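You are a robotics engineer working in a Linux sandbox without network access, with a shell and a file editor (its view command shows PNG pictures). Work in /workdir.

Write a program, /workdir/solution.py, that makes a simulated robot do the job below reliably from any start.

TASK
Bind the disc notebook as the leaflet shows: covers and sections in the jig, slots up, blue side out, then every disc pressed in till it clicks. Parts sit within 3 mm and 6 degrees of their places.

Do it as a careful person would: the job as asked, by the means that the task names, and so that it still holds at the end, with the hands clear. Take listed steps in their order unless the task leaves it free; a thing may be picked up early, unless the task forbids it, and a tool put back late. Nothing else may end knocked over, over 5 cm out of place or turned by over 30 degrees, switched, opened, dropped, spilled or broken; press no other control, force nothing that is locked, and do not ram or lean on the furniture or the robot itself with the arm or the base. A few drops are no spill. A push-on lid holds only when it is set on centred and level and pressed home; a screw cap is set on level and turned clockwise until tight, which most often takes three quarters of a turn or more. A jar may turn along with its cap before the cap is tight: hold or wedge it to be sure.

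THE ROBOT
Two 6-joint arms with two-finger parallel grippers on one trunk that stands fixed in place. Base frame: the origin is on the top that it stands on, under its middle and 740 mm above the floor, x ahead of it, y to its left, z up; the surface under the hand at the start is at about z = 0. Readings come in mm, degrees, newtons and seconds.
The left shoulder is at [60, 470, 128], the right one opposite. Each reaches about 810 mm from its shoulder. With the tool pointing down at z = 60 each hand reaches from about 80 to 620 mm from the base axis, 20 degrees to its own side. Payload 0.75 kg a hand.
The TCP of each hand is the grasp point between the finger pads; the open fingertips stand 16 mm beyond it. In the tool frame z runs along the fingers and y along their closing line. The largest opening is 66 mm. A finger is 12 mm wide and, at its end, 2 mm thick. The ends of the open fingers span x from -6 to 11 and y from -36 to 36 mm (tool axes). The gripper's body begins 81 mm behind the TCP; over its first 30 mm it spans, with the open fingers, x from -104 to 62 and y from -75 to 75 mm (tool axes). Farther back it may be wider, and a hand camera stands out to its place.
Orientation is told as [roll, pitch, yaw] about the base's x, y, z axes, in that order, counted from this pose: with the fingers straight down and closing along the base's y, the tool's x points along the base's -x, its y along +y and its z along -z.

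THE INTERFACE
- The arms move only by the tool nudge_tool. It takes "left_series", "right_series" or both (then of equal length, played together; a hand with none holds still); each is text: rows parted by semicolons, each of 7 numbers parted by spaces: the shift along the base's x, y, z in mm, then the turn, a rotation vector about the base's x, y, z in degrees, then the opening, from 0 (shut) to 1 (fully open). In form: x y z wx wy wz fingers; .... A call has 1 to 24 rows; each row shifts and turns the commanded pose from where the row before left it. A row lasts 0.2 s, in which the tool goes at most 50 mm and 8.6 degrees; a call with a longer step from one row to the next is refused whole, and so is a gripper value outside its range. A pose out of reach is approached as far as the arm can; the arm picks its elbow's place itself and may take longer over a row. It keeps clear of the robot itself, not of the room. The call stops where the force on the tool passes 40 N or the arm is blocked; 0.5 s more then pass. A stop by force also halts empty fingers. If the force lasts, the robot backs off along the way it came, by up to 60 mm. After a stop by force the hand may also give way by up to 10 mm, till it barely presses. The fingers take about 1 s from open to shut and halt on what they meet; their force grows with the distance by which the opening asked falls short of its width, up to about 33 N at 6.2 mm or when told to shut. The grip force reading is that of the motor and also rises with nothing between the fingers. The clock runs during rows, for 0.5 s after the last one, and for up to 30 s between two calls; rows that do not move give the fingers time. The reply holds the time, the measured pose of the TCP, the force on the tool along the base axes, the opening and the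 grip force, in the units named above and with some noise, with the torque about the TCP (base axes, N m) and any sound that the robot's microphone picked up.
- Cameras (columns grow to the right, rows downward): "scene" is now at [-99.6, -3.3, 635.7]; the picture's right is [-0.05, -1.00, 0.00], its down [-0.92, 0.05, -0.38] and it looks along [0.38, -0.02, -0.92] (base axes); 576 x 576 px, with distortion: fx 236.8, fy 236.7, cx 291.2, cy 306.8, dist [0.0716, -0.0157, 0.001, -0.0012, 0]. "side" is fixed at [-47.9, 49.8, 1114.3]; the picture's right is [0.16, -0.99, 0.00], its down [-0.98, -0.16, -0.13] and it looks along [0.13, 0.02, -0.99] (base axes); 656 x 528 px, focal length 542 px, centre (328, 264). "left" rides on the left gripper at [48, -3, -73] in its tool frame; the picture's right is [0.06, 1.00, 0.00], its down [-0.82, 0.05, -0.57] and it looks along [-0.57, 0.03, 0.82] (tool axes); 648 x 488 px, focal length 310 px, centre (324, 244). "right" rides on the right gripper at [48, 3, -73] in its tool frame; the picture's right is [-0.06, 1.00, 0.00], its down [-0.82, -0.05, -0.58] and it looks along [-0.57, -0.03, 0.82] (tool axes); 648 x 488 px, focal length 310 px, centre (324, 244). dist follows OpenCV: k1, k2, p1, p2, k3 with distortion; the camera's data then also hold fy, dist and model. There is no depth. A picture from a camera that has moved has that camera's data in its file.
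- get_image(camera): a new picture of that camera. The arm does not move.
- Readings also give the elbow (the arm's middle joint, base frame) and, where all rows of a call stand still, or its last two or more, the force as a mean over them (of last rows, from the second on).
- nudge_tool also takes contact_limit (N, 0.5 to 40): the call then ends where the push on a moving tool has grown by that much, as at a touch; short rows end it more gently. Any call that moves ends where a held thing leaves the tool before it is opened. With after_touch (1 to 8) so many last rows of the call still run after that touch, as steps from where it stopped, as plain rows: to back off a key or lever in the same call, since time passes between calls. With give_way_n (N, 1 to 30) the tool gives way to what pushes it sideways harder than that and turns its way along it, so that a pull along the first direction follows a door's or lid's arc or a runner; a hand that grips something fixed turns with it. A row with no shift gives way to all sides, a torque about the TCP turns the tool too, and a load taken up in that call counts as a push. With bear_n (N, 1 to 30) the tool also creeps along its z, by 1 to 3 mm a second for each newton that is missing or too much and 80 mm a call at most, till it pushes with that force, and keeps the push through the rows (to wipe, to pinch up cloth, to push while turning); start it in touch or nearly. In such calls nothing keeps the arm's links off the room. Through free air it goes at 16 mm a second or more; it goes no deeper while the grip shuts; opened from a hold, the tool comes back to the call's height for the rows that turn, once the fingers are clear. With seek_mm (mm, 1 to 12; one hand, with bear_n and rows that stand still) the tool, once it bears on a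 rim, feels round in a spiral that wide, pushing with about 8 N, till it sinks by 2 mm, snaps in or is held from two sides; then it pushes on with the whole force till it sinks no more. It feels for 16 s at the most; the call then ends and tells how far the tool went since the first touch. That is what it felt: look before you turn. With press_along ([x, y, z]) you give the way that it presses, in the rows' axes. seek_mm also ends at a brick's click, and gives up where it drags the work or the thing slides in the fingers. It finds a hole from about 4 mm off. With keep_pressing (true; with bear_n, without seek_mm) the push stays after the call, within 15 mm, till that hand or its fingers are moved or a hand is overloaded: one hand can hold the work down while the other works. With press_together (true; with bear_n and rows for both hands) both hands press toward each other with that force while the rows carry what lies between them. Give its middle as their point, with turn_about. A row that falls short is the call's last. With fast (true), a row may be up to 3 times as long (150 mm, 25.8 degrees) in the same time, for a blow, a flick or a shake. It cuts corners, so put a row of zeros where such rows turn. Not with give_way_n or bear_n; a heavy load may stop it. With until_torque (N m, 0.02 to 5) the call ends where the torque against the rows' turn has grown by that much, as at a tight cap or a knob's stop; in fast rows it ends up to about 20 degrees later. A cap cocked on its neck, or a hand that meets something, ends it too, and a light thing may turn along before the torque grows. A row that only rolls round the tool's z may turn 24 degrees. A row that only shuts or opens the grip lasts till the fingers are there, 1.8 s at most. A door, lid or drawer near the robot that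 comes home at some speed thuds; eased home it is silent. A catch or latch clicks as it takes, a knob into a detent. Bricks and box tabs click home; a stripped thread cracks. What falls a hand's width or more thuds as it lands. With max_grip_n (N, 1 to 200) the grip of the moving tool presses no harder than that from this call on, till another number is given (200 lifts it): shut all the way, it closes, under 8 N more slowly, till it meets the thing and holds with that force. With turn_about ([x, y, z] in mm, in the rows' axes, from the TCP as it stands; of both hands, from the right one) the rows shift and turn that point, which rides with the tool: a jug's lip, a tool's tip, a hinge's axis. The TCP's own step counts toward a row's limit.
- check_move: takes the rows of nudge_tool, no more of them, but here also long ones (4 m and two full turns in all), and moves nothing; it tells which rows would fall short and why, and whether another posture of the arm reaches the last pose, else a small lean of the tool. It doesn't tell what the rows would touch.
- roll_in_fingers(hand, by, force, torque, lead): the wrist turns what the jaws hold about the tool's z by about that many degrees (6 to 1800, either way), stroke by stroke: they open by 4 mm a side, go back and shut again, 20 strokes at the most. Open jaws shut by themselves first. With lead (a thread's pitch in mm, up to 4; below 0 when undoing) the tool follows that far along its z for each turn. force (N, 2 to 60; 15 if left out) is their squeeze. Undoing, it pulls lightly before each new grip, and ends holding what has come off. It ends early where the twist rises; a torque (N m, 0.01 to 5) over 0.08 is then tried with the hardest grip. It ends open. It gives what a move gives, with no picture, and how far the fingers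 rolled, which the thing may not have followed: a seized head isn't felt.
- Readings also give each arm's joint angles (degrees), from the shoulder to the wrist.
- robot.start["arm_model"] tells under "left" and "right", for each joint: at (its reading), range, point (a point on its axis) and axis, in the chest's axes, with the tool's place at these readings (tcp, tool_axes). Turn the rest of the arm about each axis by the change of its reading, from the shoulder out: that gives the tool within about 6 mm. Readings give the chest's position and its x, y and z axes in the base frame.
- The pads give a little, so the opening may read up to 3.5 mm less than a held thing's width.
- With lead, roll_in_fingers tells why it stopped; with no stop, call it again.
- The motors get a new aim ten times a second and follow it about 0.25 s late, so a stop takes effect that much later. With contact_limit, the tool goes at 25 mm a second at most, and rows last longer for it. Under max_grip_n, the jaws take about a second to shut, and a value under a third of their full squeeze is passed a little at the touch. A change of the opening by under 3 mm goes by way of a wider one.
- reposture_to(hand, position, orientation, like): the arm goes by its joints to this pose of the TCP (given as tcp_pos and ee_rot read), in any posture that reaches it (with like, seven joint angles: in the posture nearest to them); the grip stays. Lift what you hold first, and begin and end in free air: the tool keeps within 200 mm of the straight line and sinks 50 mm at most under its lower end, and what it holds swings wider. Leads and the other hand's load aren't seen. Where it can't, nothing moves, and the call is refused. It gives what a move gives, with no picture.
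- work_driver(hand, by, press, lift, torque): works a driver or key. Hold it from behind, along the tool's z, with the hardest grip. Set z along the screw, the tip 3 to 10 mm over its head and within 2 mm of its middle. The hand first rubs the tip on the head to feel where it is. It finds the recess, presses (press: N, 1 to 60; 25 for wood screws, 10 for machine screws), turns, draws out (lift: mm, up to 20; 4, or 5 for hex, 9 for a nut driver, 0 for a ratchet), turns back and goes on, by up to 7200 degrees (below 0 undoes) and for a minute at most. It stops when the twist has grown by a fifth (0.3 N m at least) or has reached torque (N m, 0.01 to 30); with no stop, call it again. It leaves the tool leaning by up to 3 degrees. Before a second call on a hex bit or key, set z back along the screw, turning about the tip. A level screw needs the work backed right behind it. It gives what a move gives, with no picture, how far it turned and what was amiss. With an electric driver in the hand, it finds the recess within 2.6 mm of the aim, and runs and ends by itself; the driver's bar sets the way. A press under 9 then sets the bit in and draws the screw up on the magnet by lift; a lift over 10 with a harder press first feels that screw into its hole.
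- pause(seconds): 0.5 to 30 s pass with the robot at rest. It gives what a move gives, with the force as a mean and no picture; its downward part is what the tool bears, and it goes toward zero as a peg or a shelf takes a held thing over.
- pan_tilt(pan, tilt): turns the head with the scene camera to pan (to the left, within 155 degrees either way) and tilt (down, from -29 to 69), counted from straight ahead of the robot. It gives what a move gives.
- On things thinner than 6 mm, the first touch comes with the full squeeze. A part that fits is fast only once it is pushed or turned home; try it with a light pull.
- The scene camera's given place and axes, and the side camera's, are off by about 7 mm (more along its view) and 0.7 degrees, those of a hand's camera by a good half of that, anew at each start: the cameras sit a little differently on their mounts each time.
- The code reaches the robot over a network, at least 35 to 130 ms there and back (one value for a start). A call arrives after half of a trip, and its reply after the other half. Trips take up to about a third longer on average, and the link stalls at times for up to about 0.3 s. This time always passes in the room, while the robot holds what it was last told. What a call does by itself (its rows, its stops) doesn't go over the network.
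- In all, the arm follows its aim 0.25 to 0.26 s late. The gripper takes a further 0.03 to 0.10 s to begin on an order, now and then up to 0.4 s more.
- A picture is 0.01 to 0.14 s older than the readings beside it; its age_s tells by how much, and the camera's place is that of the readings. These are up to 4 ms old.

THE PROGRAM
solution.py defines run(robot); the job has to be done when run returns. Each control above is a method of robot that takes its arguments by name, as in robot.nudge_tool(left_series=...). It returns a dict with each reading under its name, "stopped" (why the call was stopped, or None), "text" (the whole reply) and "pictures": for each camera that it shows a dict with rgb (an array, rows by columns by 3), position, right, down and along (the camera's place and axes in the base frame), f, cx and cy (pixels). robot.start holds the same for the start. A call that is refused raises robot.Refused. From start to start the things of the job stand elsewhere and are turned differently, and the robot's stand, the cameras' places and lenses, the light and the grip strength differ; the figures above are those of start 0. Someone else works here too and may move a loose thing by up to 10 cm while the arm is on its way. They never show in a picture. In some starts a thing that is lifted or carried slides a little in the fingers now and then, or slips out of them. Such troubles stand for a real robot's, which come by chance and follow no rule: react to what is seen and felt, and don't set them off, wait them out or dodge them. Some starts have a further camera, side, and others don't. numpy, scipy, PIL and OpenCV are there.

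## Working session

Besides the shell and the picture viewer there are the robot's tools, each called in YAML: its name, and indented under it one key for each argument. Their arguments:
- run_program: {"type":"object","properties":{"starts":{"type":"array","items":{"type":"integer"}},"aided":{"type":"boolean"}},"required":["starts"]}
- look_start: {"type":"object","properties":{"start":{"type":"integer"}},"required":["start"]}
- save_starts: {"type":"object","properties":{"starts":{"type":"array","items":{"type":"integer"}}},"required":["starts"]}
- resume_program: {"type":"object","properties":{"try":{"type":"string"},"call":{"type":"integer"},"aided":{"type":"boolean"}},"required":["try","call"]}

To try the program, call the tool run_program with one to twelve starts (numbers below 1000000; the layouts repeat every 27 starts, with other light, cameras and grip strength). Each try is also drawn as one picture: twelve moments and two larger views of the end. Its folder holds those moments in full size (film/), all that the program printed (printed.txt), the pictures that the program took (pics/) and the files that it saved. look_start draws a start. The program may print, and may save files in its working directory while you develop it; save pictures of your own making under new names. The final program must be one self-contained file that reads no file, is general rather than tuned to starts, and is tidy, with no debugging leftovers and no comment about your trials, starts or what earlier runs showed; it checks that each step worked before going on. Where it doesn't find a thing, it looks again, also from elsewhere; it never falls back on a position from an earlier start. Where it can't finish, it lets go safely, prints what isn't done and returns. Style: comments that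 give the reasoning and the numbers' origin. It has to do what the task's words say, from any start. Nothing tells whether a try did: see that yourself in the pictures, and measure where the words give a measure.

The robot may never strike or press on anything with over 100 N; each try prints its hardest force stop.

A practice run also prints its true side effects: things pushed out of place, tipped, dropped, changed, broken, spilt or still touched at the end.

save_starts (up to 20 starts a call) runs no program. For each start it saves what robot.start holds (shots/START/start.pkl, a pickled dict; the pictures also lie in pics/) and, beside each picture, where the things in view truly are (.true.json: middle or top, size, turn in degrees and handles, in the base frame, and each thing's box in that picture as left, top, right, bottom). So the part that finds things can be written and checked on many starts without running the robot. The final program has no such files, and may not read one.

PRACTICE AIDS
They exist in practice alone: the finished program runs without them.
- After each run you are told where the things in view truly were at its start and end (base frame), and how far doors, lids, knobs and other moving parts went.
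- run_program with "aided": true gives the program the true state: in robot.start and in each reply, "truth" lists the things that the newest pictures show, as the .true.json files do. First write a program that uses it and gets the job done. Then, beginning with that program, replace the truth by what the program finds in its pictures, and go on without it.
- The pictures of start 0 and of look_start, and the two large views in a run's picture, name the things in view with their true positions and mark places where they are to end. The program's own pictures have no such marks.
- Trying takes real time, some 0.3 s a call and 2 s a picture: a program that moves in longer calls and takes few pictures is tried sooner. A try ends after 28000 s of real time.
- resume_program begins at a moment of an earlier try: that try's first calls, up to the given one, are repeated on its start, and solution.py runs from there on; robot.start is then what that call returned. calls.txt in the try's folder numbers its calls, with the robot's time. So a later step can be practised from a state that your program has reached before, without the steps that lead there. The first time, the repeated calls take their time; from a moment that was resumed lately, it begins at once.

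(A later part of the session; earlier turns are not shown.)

```bash
cd /workdir; cat runs/011_start0/printed.txt | cut -c1-220
```

```text
[245] 125 [ 75.86   1.35 129.69] [4.2, 12.2, 3.6] 3.7 [ 0.05 -0.14  0.38  0.26 -0.01  0.07]
[245] ["right joints allow a turn about the tool's z of"]
[246] 115 [ 75.21   1.85 122.77] [0.9, 3.9, 3.4] 3.7 [ 0.05  1.02 -0.31  0.18  0.44  0.03]
[246] ["right joints allow a turn about the tool's z of"]
[247] 110 [ 75.02   2.62 118.85] [-0.6, -1.9, 4.6] 3.7 [ 0.02  1.35  0.10  0.06 -0.10  0.01]
[247] ["right joints allow a turn about the tool's z of"]
[248]    truth binding disc [204.0, 26.0, 120.0] -90.0 4 [100.0, 139.0]
[248]    truth blue front cover [196.0, -50.0, 63.0] -90.0 3 [13.0, 113.0]
[248]    truth white leaf section [206.0, -49.0, 62.0] -90.0 3 [12.0, 112.0]
[249] 105 [ 75.40   2.58 118.59] [-2.4, -4.3, 11.8] 3.7 [-0.02  2.15  0.47  0.15 -0.43 -0.05]
[249] ["right joints allow a turn about the tool's z of"]
[250] 100 [ 75.55   2.46 118.52] [0.6, -1.2, 18.1] 3.7 [-0.03  2.41  0.96  0.18 -0.96 -0.07]
[250] ["right joints allow a turn about the tool's z of"]
[251]    truth binding disc [205.0, 26.0, 119.0] -90.0 4 [100.0, 138.0]
[251]    truth blue front cover [196.0, -49.0, 63.0] -90.0 3 [12.0, 113.0]
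[251]    truth white leaf section [206.0, -49.0, 62.0] -90.0 3 [12.0, 112.0]
[252] 95 [ 75.55   2.01 118.49] [-0.4, -3.2, 22.2] 3.7 [-0.00  2.91  1.04  0.23 -1.10 -0.05]
[252] ["right joints allow a turn about the tool's z of"]
[253] 90 [ 75.62   1.68 118.24] [0.6, -4.5, 27.0] 3.7 [ 0.03  3.30  1.29  0.23 -1.41 -0.03]
[253] ["right joints allow a turn about the tool's z of"]
[254]    truth binding disc [205.0, 26.0, 119.0] -90.0 3 [100.0, 138.0]
[254]    truth blue front cover [196.0, -49.0, 63.0] -90.0 3 [12.0, 113.0]
[254]    truth white leaf section [207.0, -49.0, 62.0] -90.0 3 [12.0, 112.0]
[255] 85 [ 75.65   1.53 118.22] [-0.4, -3.3, 31.0] 3.7 [ 0.04  3.92  1.15  0.25 -1.37 -0.13]
[255] ["right joints allow a turn about the tool's z of"]
[256] 80 [ 75.82   1.31 118.18] [0.0, -4.6, 35.8] 4.1 [ 0.06  4.32  1.41  0.25 -1.71 -0.12]
[256] ["right joints allow a turn about the tool's z of"]
[257]    truth binding disc [206.0, 26.0, 119.0] -90.0 3 [100.0, 138.0]
[257]    truth blue front cover [196.0, -49.0, 62.0] -90.0 3 [12.0, 113.0]
[257]    truth white leaf section [207.0, -49.0, 62.0] -90.0 3 [12.0, 112.0]
[258] 75 [ 75.89   0.96 118.03] [-1.1, -5.7, 39.7] 4.1 [ 0.06  4.77  1.56  0.34 -1.96 -0.14]
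[258] ["right joints allow a turn about the tool's z of"]
[259] [-2.8, -9.5, -3.6]
[260] [ 74.89   1.94 145.32] [-3.3, -10.0, -3.4]
[261]    truth binding disc [205.0, 25.0, 147.0] -90.0 4 [128.0, 166.0]
[261]    truth black back cover [217.0, -50.0, 62.0] -90.0 3 [12.0, 112.0]
[261]    truth blue front cover [196.0, -49.0, 62.0] -90.0 3 [12.0, 113.0]
[261]    truth yellow leaf section [212.0, -50.0, 62.0] -90.0 3 [12.0, 112.0]
[261]    truth white leaf section [206.0, -50.0, 62.0] -90.0 3 [12.0, 112.0]
[261]    truth pink leaf section [200.0, -50.0, 62.0] -90.0 3 [12.0, 112.0]
```

```bash
cd /workdir; ls; ls src dev runs; wc -l src/* dev/*; cat src/a_core.py
```

```text
__pycache__
dev
pics
runs
shots
solution.py
src
start0
dev:
ba0.py
base.py
build.sh
cal1.pkl
cal1.py
cal2.pkl
cal2.py
cal3.py
fing.py
fing2.py
fr.py
kin.py
lib.py
m1.py
mk.sh
mont.py
t_col.py
t_fr.py
t_lock.py
t_rack.py
t_scene.py
t_x.py
trk.py
wrap.py
zoom.py

runs:
003_start12
004_start0
005_start0
006_start0
007_start0
008_start0
009_start0
010_start0
011_start0

src:
a_core.py
b_things.py
c_scene.py
d_calib.py
e_job.py
     439 src/a_core.py
      92 src/b_things.py
     192 src/c_scene.py
      78 src/d_calib.py
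     103 src/e_job.py
      32 dev/ba0.py
      36 dev/base.py
       3 dev/build.sh
   39921 dev/cal1.pkl
      23 dev/cal1.py
   40392 dev/cal2.pkl
      25 dev/cal2.py
      24 dev/cal3.py
      41 dev/fing.py
      37 dev/fing2.py
       3 dev/fr.py
      27 dev/kin.py
      40 dev/lib.py
      25 dev/m1.py
       3 dev/mk.sh
      13 dev/mont.py
      18 dev/t_col.py
      13 dev/t_fr.py
      21 dev/t_lock.py
       5 dev/t_rack.py
      23 dev/t_scene.py
       6 dev/t_x.py
      89 dev/trk.py
      39 dev/wrap.py
      17 dev/zoom.py
   81780 total
import copy
import itertools
from collections import namedtuple

import cv2
import numpy as np
from scipy.optimize import least_squares
from scipy.spatial import ConvexHull


class Unfinished(Exception):
    """A step could not be done; the message says which."""


# ------------------------------------------------------------------ geometry
# Millimetres and degrees throughout. A pose is a 4 x 4 matrix.

def turn(vector):
    return cv2.Rodrigues(np.radians(np.asarray(vector, float)))[0]


def turn_of(R):
    """Rotation vector of R (not meant for half turns)."""
    axis = np.array([R[2, 1] - R[1, 2], R[0, 2] - R[2, 0], R[1, 0] - R[0, 1]]) / 2
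    sine = np.linalg.norm(axis)
    return axis * (np.degrees(np.arctan2(sine, (np.trace(R) - 1) / 2)) / max(sine, 1e-12))


def pose(position=(0, 0, 0), R=None):
    T = np.eye(4)
    T[:3, 3] = position
    if R is not None:
        T[:3, :3] = R
    return T


def upright(x, y, z, yaw):
    return pose((x, y, z), turn((0, 0, yaw)))


def twist(x):
    return pose(x[:3], turn(x[3:]))


def inverse(T):
    return pose(-T[:3, :3].T @ T[:3, 3], T[:3, :3].T)


def carry(T, points):
    return np.asarray(points, float) @ T[:3, :3].T + T[:3, 3]


def gap(A, B):
    """Shift and turn, in the outer frame, that take pose A to pose B."""
    return np.r_[B[:3, 3] - A[:3, 3], turn_of(B[:3, :3] @ A[:3, :3].T)]


def shifted(T, x):
    """Pose T shifted, and turned about its own origin, in the outer frame."""
    return pose(T[:3, 3] + x[:3], turn(x[3:]) @ T[:3, :3] if len(x) > 3 else T[:3, :3])


def yaw_of(T):
    return np.degrees(np.arctan2(T[1, 0], T[0, 0]))


def unit(v):
    v = np.asarray(v, float)
    return v / np.maximum(np.linalg.norm(v, axis=-1, keepdims=True), 1e-12)


def tool_pose(position, ahead, lean=0.0):
    """Fingers down with the camera looking toward `ahead`; `lean` swings the fingers that way too."""
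    x = -unit([ahead[0], ahead[1], 0])
    z = np.array([0, 0, -1.0])
    y = np.cross(z, x)
    return pose(position, turn(-lean * y) @ np.column_stack([x, y, z]))


# ---------------------------------------------------------------------- arms

JOINTS = [0, 1, 3, 4, 5, 6]         # the third of the seven listed joints is a dummy
FULL_OPENING = 66.0
TIP = 16.0                          # the fingertips stand this far beyond the TCP


class Link:
    """The robot's interface, with the newest readings."""

    def __init__(self, robot):
        self.robot = robot
        self.now = robot.start

    def call(self, name, **arguments):
        reply = getattr(self.robot, name)(**arguments)
        if 'left_tcp_pos' in reply:
            self.now = reply
        return reply

    def picture(self, camera):
        return self.call('get_image', camera=camera)['pictures'][camera]


class Arm:
    """One arm, commanded in true poses.

    Two errors lie between a command and the fingers. Friction leaves each joint short of its
    aim by a dead band, which the readings show and `move` adds in advance. The joints' zeros are
    off, which only pictures show; `adjust` fills in `zeros` and `mount`.
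    """

    def __init__(self, link, side):
        self.link, self.side = link, side
        start = link.now
        model = start['arm_model'][side]
        chest = pose(start['chest position'], np.array(start['chest axes']).T)
        self.at = np.array(model['at'])[JOINTS]
        self.limits = np.array(model['range'])[JOINTS]
        self.points = carry(chest, np.array(model['point'])[JOINTS])
        self.axes = unit(np.array(model['axis'])[JOINTS] @ chest[:3, :3].T)
        left, _, right = np.linalg.svd(np.array(model['tool_axes']).T)
        self.tool_at = chest @ pose(model['tcp'], left @ right)
        self.zeros = np.zeros(6)
        self.mount = self.fitted_mount = inverse(self.read_pose()) @ camera_pose(start['pictures'][side])
        self.opening = FULL_OPENING
        # The motors' aim is plan + bias + slack: `bias` makes up for the sag, and `slack` swings
        # between -band and +band with the joint's direction. The bands are half the difference
        # in lag between slow moves there and back.
        self.plan = self.joints()
        self.aim = self.joints()
        self.bias, self.slack = np.zeros(6), np.zeros(6)
        self.band = np.array([0.25, 0.68, 0.42, 0.18, 0.16, 0.16])

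    def reading(self, name):
        return self.link.now[f'{self.side}_{name}']

    def read_pose(self):
        roll, pitch, yaw = self.reading('ee_rot')
        R = turn((0, 0, yaw)) @ turn((0, pitch, 0)) @ turn((roll, 0, 0)) @ np.diag([-1.0, 1, -1])
        return pose(self.reading('tcp_pos'), R)

    def chain(self, q):
        """Tool pose and Jacobian (per degree) at joint angles q."""
        T, points, axes = np.eye(4), [], []
        for axis, point, angle in zip(self.axes, self.points, q - self.at):
            points.append(carry(T, point))
            axes.append(T[:3, :3] @ axis)
            R = turn(axis * angle)
            T = T @ pose(point - R @ point, R)
        T = T @ self.tool_at
        return T, np.vstack([np.radians(np.cross(axes, T[:3, 3] - np.array(points))).T, np.array(axes).T])

    def solve(self, T, q):
        """Joint angles for tool pose T, on the same branch as q."""
        q = np.array(q, float)
        for _ in range(40):
            now, jacobian = self.chain(q)
            step = np.linalg.solve(jacobian.T @ jacobian + 1e-4 * np.eye(6), jacobian.T @ gap(now, T))
            largest = np.abs(step).max()
            q += step * min(1.0, 15 / max(largest, 1e-9))
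            if largest < 1e-3:
                break
        return q

    def joints(self):
        # The pose is read more finely than the joint angles, so these are worked out from it.
        return self.solve(self.read_pose(), np.array(self.reading('joint angles'))[JOINTS])

    def pose(self):
        return self.chain(self.joints() + self.zeros)[0]

    def reaches(self, T):
        q = self.solve(T, self.joints() + self.zeros)
        inside = (q - self.zeros > self.limits[:, 0] + 3) & (q - self.zeros < self.limits[:, 1] - 3)
        return inside.all() and np.abs(gap(self.chain(q)[0], T)).max() < 0.5

    def send(self, aims, **options):
        """Play a list of joint aims as rows. Returns False if the call was stopped."""
        rows, last = [], self.chain(self.aim)[0]
        for aim in aims:
            T = self.chain(aim)[0]
            step = gap(last, T)
            parts = int(max(np.linalg.norm(step[:3]) / 49, np.linalg.norm(step[3:]) / 8.4)) + 1
            rows += [' '.join(f'{v:.3f}' for v in (*step / parts, self.opening / FULL_OPENING))] * parts
            last = T
        self.aim = aims[-1]
        for first in range(0, len(rows), 24):
            reply = self.link.call('nudge_tool', **{f'{self.side}_series': '; '.join(rows[first:first + 24])},
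                                   **options)
            if reply['stopped']:
                # A stop leaves the aim somewhere near the reading.
                self.plan, self.slack = self.joints(), np.zeros(6)
                self.aim = self.plan + self.bias
                return False
        return True

    def aim_for(self, q):
        """The next aim on a planned path; a joint that turns back crosses its dead band first."""
        self.slack = np.clip(self.slack + 8 * (q - self.plan), -self.band, self.band)
        self.plan = q
        return q + self.bias + self.slack

    def planned(self):
        return self.chain(self.plan + self.zeros)[0]

    def line(self, goal, step):
        """Aims for a straight line to a true tool pose, eased at both ends."""
        here = self.planned()
        whole = gap(here, goal)
        count = int(1.3 * max(np.linalg.norm(whole[:3]) / step, np.linalg.norm(whole[3:]) / 7)) + 2
        parts = np.arange(1, count + 1) / count
        return [self.aim_for(self.solve(shifted(here, whole * part), self.plan + self.zeros) - self.zeros)
                for part in 0.4 * parts + 0.3 * (1 - np.cos(np.pi * parts))]

    def move(self, *goals, step=30.0, free=True, **options):
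        """Go through true tool poses, `step` mm a row at most. Returns False if the call was stopped.

        `free` says that nothing is touched at the end, so that what is missing there is sag.
        """
        aims = [aim for goal in goals for aim in self.line(goal, step)]
        done = self.send(aims + aims[-1:], **options)
        if done and free:
            self.bias += (self.plan - self.joints()) * np.where(np.abs(self.slack) == self.band, 1, 0.5)
        return done

    def settle(self, goal, within=0.7):
        """Go to a pose exactly, in free air, ready to go on downward.

        A joint's lag repeats only if it always comes in from the same side, so each try backs
        every joint off by a quarter degree and brings it in again, slowly. Height may be three
        times as far off as `within`.
        """
        q = self.solve(goal, self.plan + self.zeros) - self.zeros
        down = np.linalg.solve(self.chain(q)[1], [0, 0, -1, 0, 0, 0])
        way = np.where(down < 0, -1, 1)
        back = q - 0.25 * way - 2 * down
        for gain in (1.0, 0.6, 0.5, 0.5, 0.5, 0.5):
            aims = self.line(self.chain(back + self.zeros)[0], 20)
            self.plan, self.slack = q, way * self.band
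            first, last = back + self.bias - self.slack, q + self.bias + self.slack
            if not self.send(aims + list(np.linspace(first, last, 6)) + [last]):
                return False
            miss = gap(self.pose(), goal)
            if np.linalg.norm(miss[:3] * (1, 1, 1 / 3)) < within and np.linalg.norm(miss[3:]) < 0.3 + 0.3 * within:
                break
            self.bias += gain * (q - self.joints())
        return True

    def grip(self, opening, **options):
        self.opening = opening
        self.send([self.aim] * 3, **options)
        return self.reading('opening')

    def finger_corners(self):
        """The corners of the two tapering fingers as they stand now, in the tool frame."""
        half = self.reading('opening') / 2
        return [np.array([(x, s * (half + y), z) for xs, ys, z in FINGER_SECTIONS for x in xs for y in ys])
                for s in (1, -1)]

    def solids(self):
        """What this hand hides from another camera."""
        return placed(self.pose(), [solid(corners) for corners in self.finger_corners()] + [GRIPPER_BODY])

    def look(self):
        """A picture from the hand's camera, placed by the calibrated arm, with the fingers masked."""
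        view = View(self.link.picture(self.side), self.pose() @ self.mount)
        mask = np.zeros(view.hidden.shape, np.uint8)
        for corners in self.finger_corners():
            pixels = view.project(carry(self.pose(), corners))
            cv2.fillConvexPoly(mask, cv2.convexHull(np.round(pixels).astype(np.int32)), 1)
        view.hidden = cv2.dilate(mask, np.ones((9, 9))) > 0
        return view


# ------------------------------------------------------------------ pictures

def camera_pose(picture):
    left, _, right = np.linalg.svd(np.column_stack([picture[k] for k in ('right', 'down', 'along')]))
    return pose(picture['position'], left @ right)


class View:
    """A picture with its camera. `hidden` marks pixels that must not be used."""

    def __init__(self, picture, T=None):
        self.T = camera_pose(picture) if T is None else T
        self.focal = np.array([picture['f'], picture.get('fy', picture['f'])])
        self.centre = np.array([picture['cx'], picture['cy']]) - 0.5
        self.rgb = np.asarray(picture['rgb'])
        if picture.get('dist') is not None and np.any(picture['dist']):
            K = np.array([[self.focal[0], 0, self.centre[0]], [0, self.focal[1], self.centre[1]], [0, 0, 1]])
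            self.rgb = cv2.undistort(self.rgb, K, np.array(picture['dist'], float))
        # The root evens out contrast between lit and shaded parts.
        self.soft = cv2.GaussianBlur(np.sqrt(self.rgb.astype(np.float32)), (0, 0), 0.6)
        self.hidden = np.zeros(self.rgb.shape[:2], bool)

    def redness(self):
        """This view with only the edges of red things."""
        view, (red, green, blue) = copy.copy(self), cv2.split(self.soft ** 2)
        view.soft = np.dstack([8 * np.clip((red - green) / (red + green + 20), 0.15, 0.45)] * 3)
        return view

    def project(self, points):
        local = (points - self.T[:3, 3]) @ self.T[:3, :3]
        return local[..., :2] / np.maximum(local[..., 2:], 1.0) * self.focal + self.centre

    def on_level(self, pixels, z):
        """Where the rays through these pixels meet the level z."""
        pixels = np.asarray(pixels, float)
        rays = np.concatenate([(pixels - self.centre) / self.focal, np.ones_like(pixels[..., :1])], -1)
        rays = rays @ self.T[:3, :3].T
        return self.T[:3, 3] + rays * ((z - self.T[2, 3]) / np.minimum(rays[..., 2:], -1e-3))

    def shows(self, pixels, margin=3):
        height, width = self.hidden.shape
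        inside = (pixels > margin).all(-1) & (pixels < [width - 1 - margin, height - 1 - margin]).all(-1)
        return inside & ~at_pixels(self.hidden, pixels)


def at_pixels(image, pixels):
    columns = np.clip(pixels[..., 0] + 0.5, 0, image.shape[1] - 1).astype(np.intp)
    rows = np.clip(pixels[..., 1] + 0.5, 0, image.shape[0] - 1).astype(np.intp)
    return image[rows, columns]


def between_pixels(image, pixels):
    pixels = pixels.astype(np.float32)
    return cv2.remap(image, pixels[..., 0], pixels[..., 1], cv2.INTER_LINEAR, borderMode=cv2.BORDER_REPLICATE)


def solid(corners):
    """A convex body as the planes that bound it."""
    return np.unique(np.round(ConvexHull(np.array(corners, float)).equations, 5), axis=0)


def box(xs, ys, zs):
    return solid(list(itertools.product(xs, ys, zs)))


def ring(radius, sides):
    """Corners of a closed polygon in the xy plane that stands for a circle."""
    angles = np.linspace(0, 2 * np.pi, sides + 1)
    return radius * (1 + 3.3 / sides ** 2) * np.column_stack([np.cos(angles), np.sin(angles), 0 * angles])


def path(corners):
    return list(zip(corners, corners[1:]))


def placed(T, solids):
    return [planes @ inverse(T) for planes in solids]


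def blocked(points, eye, solids):
    """Which points are hidden from the eye. The solids shrink a little so as not to hide their own edges."""
    result = np.zeros(len(points), bool)
    for planes in solids:
        height = points @ planes[:, :3].T + planes[:, 3] + 0.2
        slope = (eye - points) @ planes[:, :3].T
        crossing = -height / np.where(np.abs(slope) < 1e-9, 1e-9, slope)
        enters = np.where(slope <= -1e-9, crossing, 0).max(1)
        leaves = np.where(slope > -1e-9, crossing, 1).min(1)
        result |= np.maximum(enters, 0) < np.minimum(leaves, 1)
    return result


class Shape:
    """A thing's edges, as points with directions, and the solids that make it up."""

    def __init__(self, edges, solids=(), spacing=4.0):
        points, directions, labels = [], [], []
        for label, (a, b) in enumerate(np.array(edges, float)):
            count = max(2, min(int(np.linalg.norm(b - a) / spacing), 32))
            points += [a + (b - a) * (k + 1) / (count + 1) for k in range(count)]
            directions += [unit(b - a)] * count
            labels += [label] * count
        self.points, self.directions, self.labels = np.array(points), np.array(directions), np.array(labels)
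        self.solids = list(solids)

    def outline(self, view, T, others=()):
        """The edge points that this view shows: their numbers, pixels and normals in the picture."""
        points = carry(T, self.points)
        pixels = view.project(points)
        seen = np.flatnonzero(view.shows(pixels))
        seen = seen[~blocked(points[seen], view.T[:3, 3], placed(T, self.solids) + list(others))]
        along = view.project(points[seen] + self.directions[seen] @ T[:3, :3].T) - pixels[seen]
        return seen, pixels[seen], unit(along[:, ::-1] * [1, -1])


def find_edges(view, pixels, normals, reach):
    """Offset along each normal to the strongest edge nearby, and that edge's contrast."""
    offsets = np.arange(-reach - 1, reach + 1.01, 0.5)
    line = pixels[:, None] + normals[:, None] * offsets[:, None]
    sideways = (normals[:, ::-1] * [1, -1])[:, None]
    profile = sum(between_pixels(view.soft, line + k * sideways) for k in (-1.5, 0, 1.5)) / 3
    slope, offsets = np.linalg.norm(profile[:, 2:] - profile[:, :-2], axis=2), offsets[1:-1]
    peak = (slope[:, 1:-1] >= slope[:, 2:]) & (slope[:, 1:-1] > slope[:, :-2])
    best = np.argmax(peak * slope[:, 1:-1] * np.exp(-(offsets[1:-1] / reach) ** 2), 1)
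    each = np.arange(len(pixels))
    before, top, after = (slope[each, best + k] for k in range(3))
    vertex = 0.25 * (before - after) / np.minimum(before - 2 * top + after, -1e-6)
    return offsets[best + 1] + np.clip(vertex, -0.5, 0.5), top * peak[each, best]


Fit = namedtuple('Fit', 'T share covariance')


def track(views, shape, T, spread, reaches=(6, 4, 3, 2, 2), others=(), prior=None):
    """Fit a shape's pose to the edges in the views.

    `spread` is how far the pose may lie from `prior` (by default the first guess T), along and
    about the shape's own axes. The fit holds the pose, the share of edge points that met an edge,
    and the pose's covariance on those axes for edges that are good to a pixel.
    """
    prior = T if prior is None else prior
    stiffness = 1 / np.asarray(spread, float) ** 2
    for reach in reaches:
        matches = []
        for view in views:
            seen, pixels, normals = shape.outline(view, T, others)
            if len(seen):
                offsets, contrast = find_edges(view, pixels, normals, reach)
                matches.append((view, shape.points[seen], pixels + normals * offsets[:, None], normals, contrast))
        if not matches:
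            return Fit(T, 0.0, np.diag(1 / stiffness))
        contrast = np.concatenate([m[4] for m in matches])

        def misses(at):
            return np.concatenate([((v.project(carry(at, p)) - q) * n).sum(1) for v, p, q, n, _ in matches])

        for _ in range(4):
            miss = misses(T)
            jacobian = np.array([misses(T @ twist(1e-3 * e)) - miss for e in np.eye(6)]).T / 1e-3
            # Faint edges (wood grain) count little, and far ones hardly at all.
            weight = np.clip(contrast / 0.6, 0, 1) ** 2 / (1 + (3 * miss / reach) ** 2) ** 2
            drift = gap(np.eye(4), inverse(prior) @ T)
            covariance = np.linalg.inv(jacobian.T @ (jacobian * weight[:, None]) + np.diag(stiffness))
            T = T @ twist(-covariance @ (jacobian.T @ (weight * miss) + stiffness * drift))
    return Fit(T, float(np.mean((np.abs(misses(T)) < 0.8) & (contrast > 0.25))), covariance)
```

```bash
cd /workdir; cat src/b_things.py src/c_scene.py
```

```text
# -------------------------------------------------------------------- things
# Sizes are measured on the parts themselves. The jig's frame lies on the table under its middle:
# x along the slot, y across it, z up.

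PLATE = (125.8, 43.8, 8.0)          # half length, half width and top of the jig's base plate
SLOT = (90.0, 12.4, 52.0)           # half length, half width and top of the slot's straight part
MOUTH = (95.1, 17.7, 64.0)          # the same where the lead-ins end, at the jig's top
WALL = (102.1, 24.8)                # half length and half width over the walls
SCREWS = np.array([(a * 115.0, b * 32.5, 8.9) for a in (1, -1) for b in (1, -1)])
SCREW_RADIUS = 4.0
FLOOR = 12.0                        # the slot's floor

SHEET_HALF, SHEET_HEIGHT = 89.0, 100.0
NOTCHES = 25.0 * np.arange(-3, 4)   # the seven slots along a sheet's top edge
# The leaflet's steps 2 to 6, from the back of the notebook to its front, with their thickness.
SHEETS = {'black': 2.0, 'yellow': 6.0, 'white': 6.0, 'pink': 6.0, 'blue': 2.0}
RACK_TOP, RACK_PITCH = 112.0, 45.0  # the sheets' top edges in the rack, and the bays' spacing

DISC_RADIUS, DISC_THICKNESS, DISC_HEIGHT = 18.0, 5.0, 32.0
# The stand's pockets: a row of four and a row of three, with the discs' axes along the rows.
POCKETS = np.array([(x, -30.0, DISC_HEIGHT) for x in (-60, -20, 20, 60)]
                   + [(x, 40.0, DISC_HEIGHT) for x in (-40, 0, 40)])


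def jig_shape():
    (px, py, pz), (sx, sy, sz), (mx, my, top), (wx, wy) = PLATE, SLOT, MOUTH, WALL
    edges, solids = [], [box((-px, px), (-py, py), (0, pz))]
    for a in (1, -1):
        solids.append(solid([(a * x, y, z) for y in (wy, -wy)
                             for x, z in ((sx, pz), (wx, pz), (wx, top), (mx, top), (sx, sz))]))
        solids.append(solid([(x, a * y, z) for x in (sx, -sx)
                             for y, z in ((sy, pz), (wy, pz), (wy, top), (my, top), (sy, sz))]))
        edges += [[(a * x, -y, z), (a * x, y, z)]
                  for x, y, z in (PLATE, (wx, wy, top), (mx, wy, top), (wx, wy, pz), (sx, wy, sz))]
        edges += [[(-x, a * y, z), (x, a * y, z)] for x, y, z in (PLATE, (sx, wy, top), (sx, my, top), (wx, wy, pz))]
        for b in (1, -1):
            corners = [(wx, wy, pz), (wx, wy, top), (mx, wy, top), (sx, wy, sz), (sx, wy, top), (sx, my, top),
                       SLOT, (sx, sy, sz - 20)]
            edges += path(np.array(corners) * (a, b, 1))
    for screw in SCREWS:
        edges += path(screw + ring(SCREW_RADIUS, 8))
    return Shape(edges, solids)


def finger_shape():
    """The outline of the open fingers, in the tool frame: tip, far edge and near edge."""
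    edges = []
    for s in (-1, 1):
        edges += [[(7.75, s * 33, TIP), (-2.3, s * 33, TIP)], [(-2.3, s * 33, TIP), (-9.5, s * 33, TIP - 45)],
                  [(7.75, s * 34, TIP), (13.5, s * 39.3, TIP - 22)]]
    return Shape(edges, spacing=1.0)


def sheet_shape(thickness):
    """A sheet, from the middle of its slotted edge: x along that edge, z up."""
    half, edges = thickness / 2, []
    stops = np.r_[-SHEET_HALF, NOTCHES, SHEET_HALF]
    for y in (half, -half):
        edges += [[(a + 1, y, 0), (b - 1, y, 0)] for a, b in zip(stops, stops[1:])]
        edges += path([(-SHEET_HALF, y, -3), (-SHEET_HALF, y, -SHEET_HEIGHT), (SHEET_HALF, y, -SHEET_HEIGHT),
                       (SHEET_HALF, y, -3)])
    return Shape(edges, [box((-SHEET_HALF, SHEET_HALF), (-half, half), (-SHEET_HEIGHT, 0))], spacing=3.0)


class DiscShape(Shape):
    """A disc about its x axis. Its rim is rounded, so only its silhouette has firm edges."""

    def __init__(self):
        circle, half = np.roll(ring(DISC_RADIUS - 0.3, 24), 1, axis=1), np.array([DISC_THICKNESS / 2 - 0.2, 0, 0])
        super().__init__(path(circle + half) + path(circle - half), [solid(np.r_[circle + half, circle - half])])
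        rim = np.repeat(circle[:-1], 2, axis=0) + np.tile([0.4 * half, -0.4 * half], (24, 1))
        self.points = np.r_[self.points, rim]
        self.directions = np.r_[self.directions, np.tile([1.0, 0, 0], (len(rim), 1))]

    def outline(self, view, T, others=()):
        seen, pixels, normals = super().outline(view, T, others)
        hull = cv2.convexHull(view.project(carry(T, self.points)).astype(np.float32))
        on = np.array([cv2.pointPolygonTest(hull, tuple(map(float, p)), True) < 0.3 for p in pixels], bool)
        return seen[on], pixels[on], normals[on]


JIG = jig_shape()
DISC = DiscShape()
SHEET = {colour: sheet_shape(thickness) for colour, thickness in SHEETS.items()}
RACK_BODY = box((-70, 70), (-115, 115), (0, 42))
FINGERS = finger_shape()
# A finger's extent along the tool's x, and outward from its pad, at its tip and at its root.
FINGER_SECTIONS = [((-2.3, 7.75), (0, 1.5), TIP), ((-25, 29), (0, 21), TIP - 80)]
GRIPPER_BODY = box((-104, 75), (-75, 75), (-220, -70))
PAD_X = 2.7                         # the middle of the fingertip, along the tool's x


# ------------------------------------------------------------ finding things

def colour_maps(view):
    """For each colour of the job, how well each pixel has it, from 0 to 1.

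    Hue and saturation are taken after scaling the channels so that the table's wood, the commonest
    warm colour around the robot's foot, has its usual tint; that removes the camera's colour cast.
    """
    rgb = cv2.GaussianBlur(view.rgb.astype(np.float32), (0, 0), 0.6) + 1
    pixels = view.project(lattice(np.arange(0, 400, 8), np.arange(-400, 401, 8), [0]))
    some = at_pixels(rgb, pixels[view.shows(pixels)])
    green, blue = some[:, 1] / some[:, 0], some[:, 2] / some[:, 0]
    woody = (green > 0.62) & (green < 0.95) & (blue > 0.35) & (blue < green - 0.12) & (some[:, 0] > 60)
    wood = np.median(some[woody], 0) if woody.sum() > 50 else np.array([160.0, 128, 88])
    rgb *= (np.array([1.0, 0.80, 0.55]) / wood).astype(np.float32)
    hue, saturation, value = cv2.split(cv2.cvtColor(rgb, cv2.COLOR_RGB2HSV))

    def rising(x, low, high):
        return np.clip((x - low) / (high - low), 0, 1)

    def near(middle, width):
        return rising(np.abs((hue - middle + 180) % 360 - 180), width + 6, width)

    lit = rising(value, 0.15, 0.3)
    return {
        'red': near(5, 11) * rising(saturation, 0.5, 0.65) * lit,
        'pink': near(335, 18) * rising(saturation, 0.15, 0.3) * lit,
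        'yellow': near(54, 9) * rising(saturation, 0.38, 0.5) * lit,
        'blue': near(215, 22) * rising(saturation, 0.35, 0.5) * lit,
        'white': rising(saturation, 0.22, 0.14) * rising(value, 0.75, 1.0),
        'black': rising(value + 0.5 * saturation, 0.8, 0.55),
        'wood': near(33, 9) * rising(saturation, 0.25, 0.35) * rising(saturation, 0.8, 0.7) * rising(value, 0.2, 0.4),
        'steel': rising(saturation, 0.3, 0.18) * rising(value, 0.3, 0.45),
        'dark': rising(value, 0.6, 0.15),
    }


def spread_out(grid, points):
    """Model points at each (x, y, yaw) of the grid: an array of grid by points by 3."""
    c, s = np.cos(np.radians(grid[:, 2:])), np.sin(np.radians(grid[:, 2:]))
    x, y, z = np.asarray(points, float).T
    return np.stack([grid[:, :1] + c * x - s * y, grid[:, 1:2] + s * x + c * y, np.tile(z, (len(grid), 1))], -1)


def search(score, xs, ys, yaws, keep=1):
    """The best distinct (x, y, yaw) on a grid, each refined, as (score, place) from the best down."""
    grid = np.stack(np.meshgrid(xs, ys, yaws, indexing='ij'), -1).reshape(-1, 3).astype(float)
    scores = np.concatenate([score(grid[k:k + 4000]) for k in range(0, len(grid), 4000)])
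    steps = np.array([axis[1] - axis[0] if len(axis) > 1 else 0 for axis in (xs, ys, yaws)], float)
    around = np.array(list(itertools.product((0, -1, 1, -2, 2), repeat=3))) * steps
    found = []
    for _ in range(keep):
        place = grid[np.argmax(scores)]
        scores[np.linalg.norm(grid[:, :2] - place[:2], axis=1) < 15] = -np.inf
        for size in (0.5, 0.25, 0.1):
            trial = place + around * size
            results = score(trial)
            place = trial[np.argmax(results)]
        found.append((float(results.max()), place))
    return sorted(found, key=lambda item: -item[0])


def colour_score(view, groups):
    """Score function from (map, model points, weight) groups: the weighted means of the maps there."""
    def score(grid):
        total = 0
        for image, points, weight in groups:
            pixels = view.project(spread_out(grid, points))
            shown = view.shows(pixels, 0)
            # Points out of sight count as nothing only once most of them are.
            total = total + weight * (at_pixels(image, pixels) * shown).sum(1) / np.maximum(shown.sum(1), 0.6 * len(points))
        return total
    return score


def lattice(xs, ys, zs):
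    return np.array(list(itertools.product(xs, ys, zs)), float)


def edge_evidence(view, shape, T):
    """Mean contrast across the shape's edges, each point capped so that no single edge decides."""
    seen, pixels, normals = shape.outline(view, T)
    if len(seen) < 0.25 * len(shape.points):
        return 0.0
    return float(np.mean(np.minimum(find_edges(view, pixels, normals, 1)[1], 0.8)))


def jig_score(view, maps, rise=0.0):
    """Score function for the jig: a dark slot within a wooden rim, and four bright screws."""
    along, up = np.linspace(-80, 80, 9), (0, 0, rise)
    dark = cv2.GaussianBlur(maps['dark'], (0, 0), 1.0)
    rim = np.r_[lattice(along, (-21, 21), [MOUTH[2]]), lattice((-99, 99), (-15, 0, 15), [MOUTH[2]])] + up
    plate = lattice((-115, 115), (-20, 0, 20), [PLATE[2]]) + up
    size = view.focal[0] / view.T[2, 3]     # pixels per mm, roughly
    spots = cv2.GaussianBlur(maps['steel'], (0, 0), 3 * size) - cv2.GaussianBlur(maps['steel'], (0, 0), 8 * size)
    return colour_score(view, [(dark, lattice(along, [0], [45]) + up, 1.5), (dark, rim, -1.5),
                               (maps['wood'], rim, 0.7), (maps['wood'], plate, 0.3), (spots, SCREWS + up, 3.0)])


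def jig_candidates(view):
    """Poses of the jig in a wide view, likeliest first."""
    score = jig_score(view, colour_maps(view))
    found = []
    for fit, (x, y, yaw) in search(score, np.arange(50, 420, 7), np.arange(-250, 251, 10), np.arange(0, 180, 6), 6):
        # The slot's dark part shifts with the light, so the edges get several starts across it.
        for across in (-8, 0, 8):
            T = upright(x, y, 0, yaw) @ pose((0, across, 0))
            T = track([view], JIG, T, (30, 30, 4, 0.5, 0.5, 10), (4, 3, 2, 1.5)).T
            found.append((edge_evidence(view, JIG, T) + 0.2 * fit, T))
    distinct = []
    for _, T in sorted(found, key=lambda item: -item[0]):
        if all(np.linalg.norm(T[:2, 3] - other[:2, 3]) > 40 for other in distinct):
            distinct.append(T)
    return distinct


def find_stand(view, pockets, near=None, red=None):
    """The disc stand, by the red discs in the given pockets. Returns its pose and the score (0 to 1)."""
    red = colour_maps(view)['red'] if red is None else red
    size = view.focal[0] / view.T[2, 3]     # pixels per mm, roughly
    red = cv2.GaussianBlur(cv2.dilate(red, np.ones((2, 2))), (0, 0), 2.5 * size)
    centres = POCKETS[list(pockets)]
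    on = (centres[:, None] + [(0, -10, 10), (0, 0, 14), (0, 10, 10), (0, 0, 4)]).reshape(-1, 3)
    off = (POCKETS[:, None] + [(-20, 0, 8), (20, 0, 8)]).reshape(-1, 3)
    score = colour_score(view, [(red, on, 1.0), (red, off, -0.7)])
    if near is None:
        axes = np.arange(-40, 420, 8), np.arange(-440, 441, 8), np.arange(0, 360, 6)
        # Only places near something red are worth the full search.
        coarse = score

        def score(grid):
            result = np.full(len(grid), -1.0)
            first = view.project(spread_out(grid, on[1:2]))[:, 0]
            worth = at_pixels(red, first) > 0.15
            result[worth] = coarse(grid[worth])
            return result
    else:
        T, shift, angle = near
        axes = (T[0, 3] + np.arange(-shift, shift + 1, 4), T[1, 3] + np.arange(-shift, shift + 1, 4),
                yaw_of(T) + np.arange(-angle, angle + 1, 3))
    fit, (x, y, yaw) = search(score, *axes, keep=3)[0]
    return upright(x, y, 0, yaw), fit


def find_rack(view, colours, bays=None, near=None):
    """The rack, by the coloured top edges of the sheets in it.

    Its frame has x along the sheets and y across the bays. Without `bays` (colour: bay number, -2
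    to 2) every order of the colours is tried. Returns its pose, the bays and the score (0 to 1).
    """
    maps = colour_maps(view)
    # Black and white are common in the room as well, so they say less.
    weights = np.array([0.4 if colour in ('black', 'white') else 1.0 for colour in colours])
    stack = np.dstack([cv2.GaussianBlur(maps[colour], (0, 0), 0.8) for colour in colours]) * weights / weights.sum()
    along = np.linspace(-80, 80, 6)
    on = lattice(along, [0], (RACK_TOP - 2, RACK_TOP - 12))
    off = np.r_[lattice(along, [0], [RACK_TOP + 12]), lattice((-98, 98), [0], (RACK_TOP - 2, RACK_TOP - 12))]
    points = np.concatenate([np.r_[on, off] + (0, RACK_PITCH * bay, 0) for bay in range(-2, 3)])
    signs = np.r_[np.full(len(on), 1 / len(on)), np.full(len(off), -0.8 / len(off))]
    orders = np.array([[bays[colour] + 2 for colour in colours]] if bays
                      else list(itertools.permutations(range(5), len(colours))))

    def by_order(grid):
        pixels = view.project(spread_out(grid, points))
        values = at_pixels(stack, pixels) * view.shows(pixels, 0)[..., None]
        fits = np.einsum('gbpc,p->gbc', values.reshape(len(grid), 5, len(signs), -1), signs)
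        return fits[:, orders, np.arange(len(colours))].sum(-1)

    if near is None:
        axes = np.arange(0, 400, 8), np.arange(-400, 401, 12), np.arange(0, 360 if bays else 180, 5)
        coloured = stack[..., weights == 1].sum(-1)
        coloured = cv2.dilate(coloured, np.ones((7, 7))) > 0.5 / weights.sum()
        middles = lattice([0], RACK_PITCH * np.arange(-2, 3), [RACK_TOP - 5])

        def score(grid):
            # Only places with a strong colour in some bay are worth the full test.
            worth = at_pixels(coloured, view.project(spread_out(grid, middles))).sum(1) >= min(2, len(colours))
            result = np.full(len(grid), -1.0)
            result[worth] = by_order(grid[worth]).max(1) if worth.any() else 0
            return result
    else:
        T, shift, angle = near
        axes = (T[0, 3] + np.arange(-shift, shift + 1, 4), T[1, 3] + np.arange(-shift, shift + 1, 4),
                yaw_of(T) + np.arange(-angle, angle + 1, 2))

        def score(grid):
            return by_order(grid).max(1)
    fit, place = search(score, *axes, keep=4)[0]
    order = orders[np.argmax(by_order(place[None])[0])] - 2
    return upright(place[0], place[1], 0, place[2]), dict(zip(colours, order.tolist())), fit
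```

```bash
cd /workdir; cat src/d_calib.py src/e_job.py
```

```text
# --------------------------------------------------------------- calibration

def fit_mount(pictures, mount):
    """The hand camera's pose in the tool frame, from the outline of the open fingers.

    The fingers are dark and stand still in the picture, so the brightest value of each pixel over
    several pictures shows them on a clean, light ground.
    """
    view = View({**pictures[0], 'rgb': np.max([p['rgb'] for p in pictures], 0)}, mount)
    light = cv2.GaussianBlur(np.minimum(view.soft.max(2), 11), (0, 0), 1.5)
    _, pixels, normals = FINGERS.outline(view, np.eye(4))
    # Each normal is turned to point away from its own finger's axis.
    axis = view.project(FINGERS.points * [0, 1, 1] + [PAD_X, 0, -3])
    outward = normals * np.sign(((pixels - axis) * normals).sum(1, keepdims=True))
    shifts = lattice(*[np.arange(-15, 15.1, 1.5)] * 3)
    pixels = view.project(FINGERS.points + shifts[:, None])
    contrast = (at_pixels(light, pixels + 4 * outward) - at_pixels(light, pixels - 4 * outward)).mean(1)
    T = pose(shifts[np.argmax(contrast)])
    fit = track([view], FINGERS, T, (6, 6, 6, 0.3, 0.3, 0.3), (5, 3, 2, 2))
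    return inverse(fit.T) @ mount, fit.share


def best_track(views, shape, starts, spread, kicks, enough, reaches=(8, 6, 4, 3, 2, 2), others=(), tries=60):
    """Track from several first guesses, then from kicks off the best one until the share is `enough`.

    Parallel edges a few millimetres apart trap a single fit; a kick of that size frees it.
    """
    best = max((track(views, shape, T, spread, reaches, others) for T in starts), key=lambda fit: fit.share)
    for kick in np.random.default_rng(0).normal(size=(tries, 6)):
        if best.share >= enough:
            break
        fit = track(views, shape, best.T @ twist(kick * kicks), spread, reaches, others)
        best = max(best, fit, key=lambda fit: fit.share)
    return best


def lock_on_jig(view, guess):
    """The jig's pose in a near view whose camera may be off by centimetres and degrees."""
    maps, steps = colour_maps(view), np.arange(-48, 49, 4)
    starts = [upright(x, y, rise, yaw) for rise in (-16, 0, 16)
              for _, (x, y, yaw) in search(jig_score(view, maps, rise), guess[0, 3] + steps, guess[1, 3] + steps,
                                           yaw_of(guess) + np.arange(-10, 11, 2), 2)]
    fit = best_track([view], JIG, starts, (20, 20, 20, 5, 5, 5), (6, 5, 8, 2.5, 2.5, 0.7), 0.8, tries=120)
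    return track([view], JIG, fit.T, (20, 20, 20, 5, 5, 5), (3, 2, 2))


def adjust(arms, sightings, jig):
    """Fit the arms' joint zeros, their cameras' aim and the jig's place to sightings of the jig.

    A sighting is (side, joint readings, the jig's pose in the camera, its covariance). The jig
    stands level on the table. Returns its pose and each sighting's misfit, in standard deviations.
    """
    tips = pose((0, 0, TIP))
    # Beside the picture's own doubt, the arm's flex differs a little from pose to pose.
    flex = np.diag([0.4, 0.4, 0.4, 0.15, 0.15, 0.15]) ** 2
    whiteners = [np.linalg.cholesky(np.linalg.inv(4 * s[3] + flex)).T for s in sightings]
    # Joint zeros may be off by degrees; the camera is tied to the fingertips by their outline.
    doubt = np.r_[np.full(6, 2.0), np.full(3, 0.3), np.full(3, 0.5)]

    def unpack(x):
        own = dict(zip(arms, x[3:].reshape(-1, 12)))
        mounts = {side: tips @ twist(own[side][6:]) @ inverse(tips) @ arms[side].fitted_mount for side in arms}
        return upright(x[0], x[1], 0, x[2]), own, mounts

    def misfits(x):
        T, own, mounts = unpack(x)
        return np.array([W @ gap(np.eye(4), inverse(T) @ arms[side].chain(q + own[side][:6])[0] @ mounts[side] @ seen)
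                         for W, (side, q, seen, _) in zip(whiteners, sightings)])

    first = np.r_[jig[:2, 3], yaw_of(jig), np.concatenate([np.r_[a.zeros, np.zeros(6)] for a in arms.values()])]
    x = least_squares(lambda x: np.r_[misfits(x).ravel(), (x[3:].reshape(-1, 12) / doubt).ravel(),
                                      (x[:3] - first[:3]) / (15, 15, 2)], first, loss='soft_l1', f_scale=2).x
    jig, own, mounts = unpack(x)
    for side, arm in arms.items():
        arm.zeros, arm.mount = own[side][:6], mounts[side]
    return jig, np.sqrt(np.mean(misfits(x) ** 2, 1))


# ------------------------------------------------------------------- the job

TRAVEL = 330.0      # TCP height that clears the leaflet (265 mm) on the way from and to the parking place


class Bench:
    """The two arms and what is known of the things on the table.

    The jig's frame is turned so that its x points to the rack's end of it, and the rack's x points
    the same way.
    """

    def __init__(self, robot):
        self.link = Link(robot)
        self.arms = {side: Arm(self.link, side) for side in ('left', 'right')}
        self.sightings = []
        self.jig = self.rack = self.stand = self.bays = self.sheet_side = self.disc_side = None

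    @property
    def sheet_arm(self):
        return self.arms[self.sheet_side]

    @property
    def disc_arm(self):
        return self.arms[self.disc_side]

    def at_jig(self, position, ahead, lean=0.0):
        """A tool pose given in the jig's frame."""
        return self.jig @ tool_pose(position, ahead, lean)

    def park(self, arm):
        """Straight up, then out to the arm's own side."""
        now = arm.pose()
        own = 1 if arm.side == 'left' else -1
        arm.move(pose((*now[:2, 3], max(now[2, 3], TRAVEL)), now[:3, :3]),
                 tool_pose((290, own * 440, TRAVEL), (1, 0)), step=45)

    def head_views(self):
        """The head's view straight ahead and, for as long as the caller goes on, to the sides."""
        for pan, tilt in ((0, 68), (30, 68), (-30, 68), (0, 55), (60, 68), (-60, 68)):
            if np.abs(np.subtract(self.link.now['head pan, tilt'], (pan, tilt))).max() > 2:
                self.link.call('pan_tilt', pan=pan, tilt=tilt)
            yield View(self.link.picture('scene'))

    def survey(self):
        """Find the jig, the rack and the stand, and share out the work between the arms."""
        start = self.link.now['pictures']
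        for arm in self.arms.values():
            self.park(arm)
        for view in self.head_views():
            if self.jig is None:
                jig = jig_candidates(view)[0]
                self.jig = upright(*jig[:2, 3], 0, yaw_of(jig)) if edge_evidence(view, JIG, jig) > 0.47 else None
            if self.rack is None:
                rack, self.bays, fit = find_rack(view, list(SHEETS))
                self.rack = rack if fit > 0.4 else None
            if self.stand is None:
                stand, fit = find_stand(view, range(len(POCKETS)))
                self.stand = stand if fit > 0.7 else None
            if not any(T is None for T in (self.jig, self.rack, self.stand)):
                break
        else:
            raise Unfinished('the jig, the sheets and the discs were not all found')
        self.sheet_side, self.disc_side = ('left', 'right')[::1 if self.rack[1, 3] > self.stand[1, 3] else -1]
        if carry(inverse(self.jig), self.rack[:3, 3])[0] < 0:
            self.jig = self.jig @ upright(0, 0, 0, 180)
        if self.rack[:3, 0] @ self.jig[:3, 0] < 0:
            self.rack = self.rack @ upright(0, 0, 0, 180)
            self.bays = {colour: -bay for colour, bay in self.bays.items()}
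        return start

    def sight_jig(self, arm):
        view = arm.look()
        fit = lock_on_jig(view, self.jig)
        if fit.share > 0.68:
            self.sightings.append((arm.side, arm.joints(), inverse(view.T) @ fit.T, fit.covariance))
        return fit.share

    def calibrate(self, arm, end, first_picture):
        """Look at the jig from several poses over the arm's own end of it (+1 or -1 along x)."""
        pictures = [first_picture, self.link.picture(arm.side)]
        arm.move(self.at_jig((end * 150, 0, TRAVEL - 30), (-end, 0)), step=45)
        pictures.append(self.link.picture(arm.side))
        arm.move(self.at_jig((end * 90, 0, 220), (-end, 0)))
        pictures.append(self.link.picture(arm.side))
        arm.fitted_mount, share = fit_mount(pictures, arm.mount)
        arm.mount = arm.fitted_mount
        note('mount', share)
        outward = np.sign(self.jig[0, 1])       # the jig's side that is away from the robot
        looks = [(90, 0, 220, 0, 0), (110, 30, 190, -0.25, 10), (70, 0, 175, 0.25, -8), (140, 15, 190, 0, 24),
                 (60, 20, 185, -0.1, 0), (85, 0, 175, 0.1, 5)]
        for along, across, z, sideways, lean in looks:
            arm.move(self.at_jig((end * along, outward * across, z), (-end, outward * sideways), lean))
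            note('sight', self.sight_jig(arm))
        if arm is self.disc_arm:
            for along, across, z in ((40, 0, 200), (-40, 10, 180), (0, 25, 170)):
                arm.move(self.at_jig((end * along, outward * across, z), (0, outward)))
                note('sight', self.sight_jig(arm))
        self.jig, misfit = adjust(self.arms, self.sightings, self.jig)
        note('jig', self.jig[:2, 3], yaw_of(self.jig), misfit, arm.zeros, gap(arm.fitted_mount, arm.mount))
        arm.move(self.at_jig((end * 200, outward * 15, 230), (-end, 0)))
```

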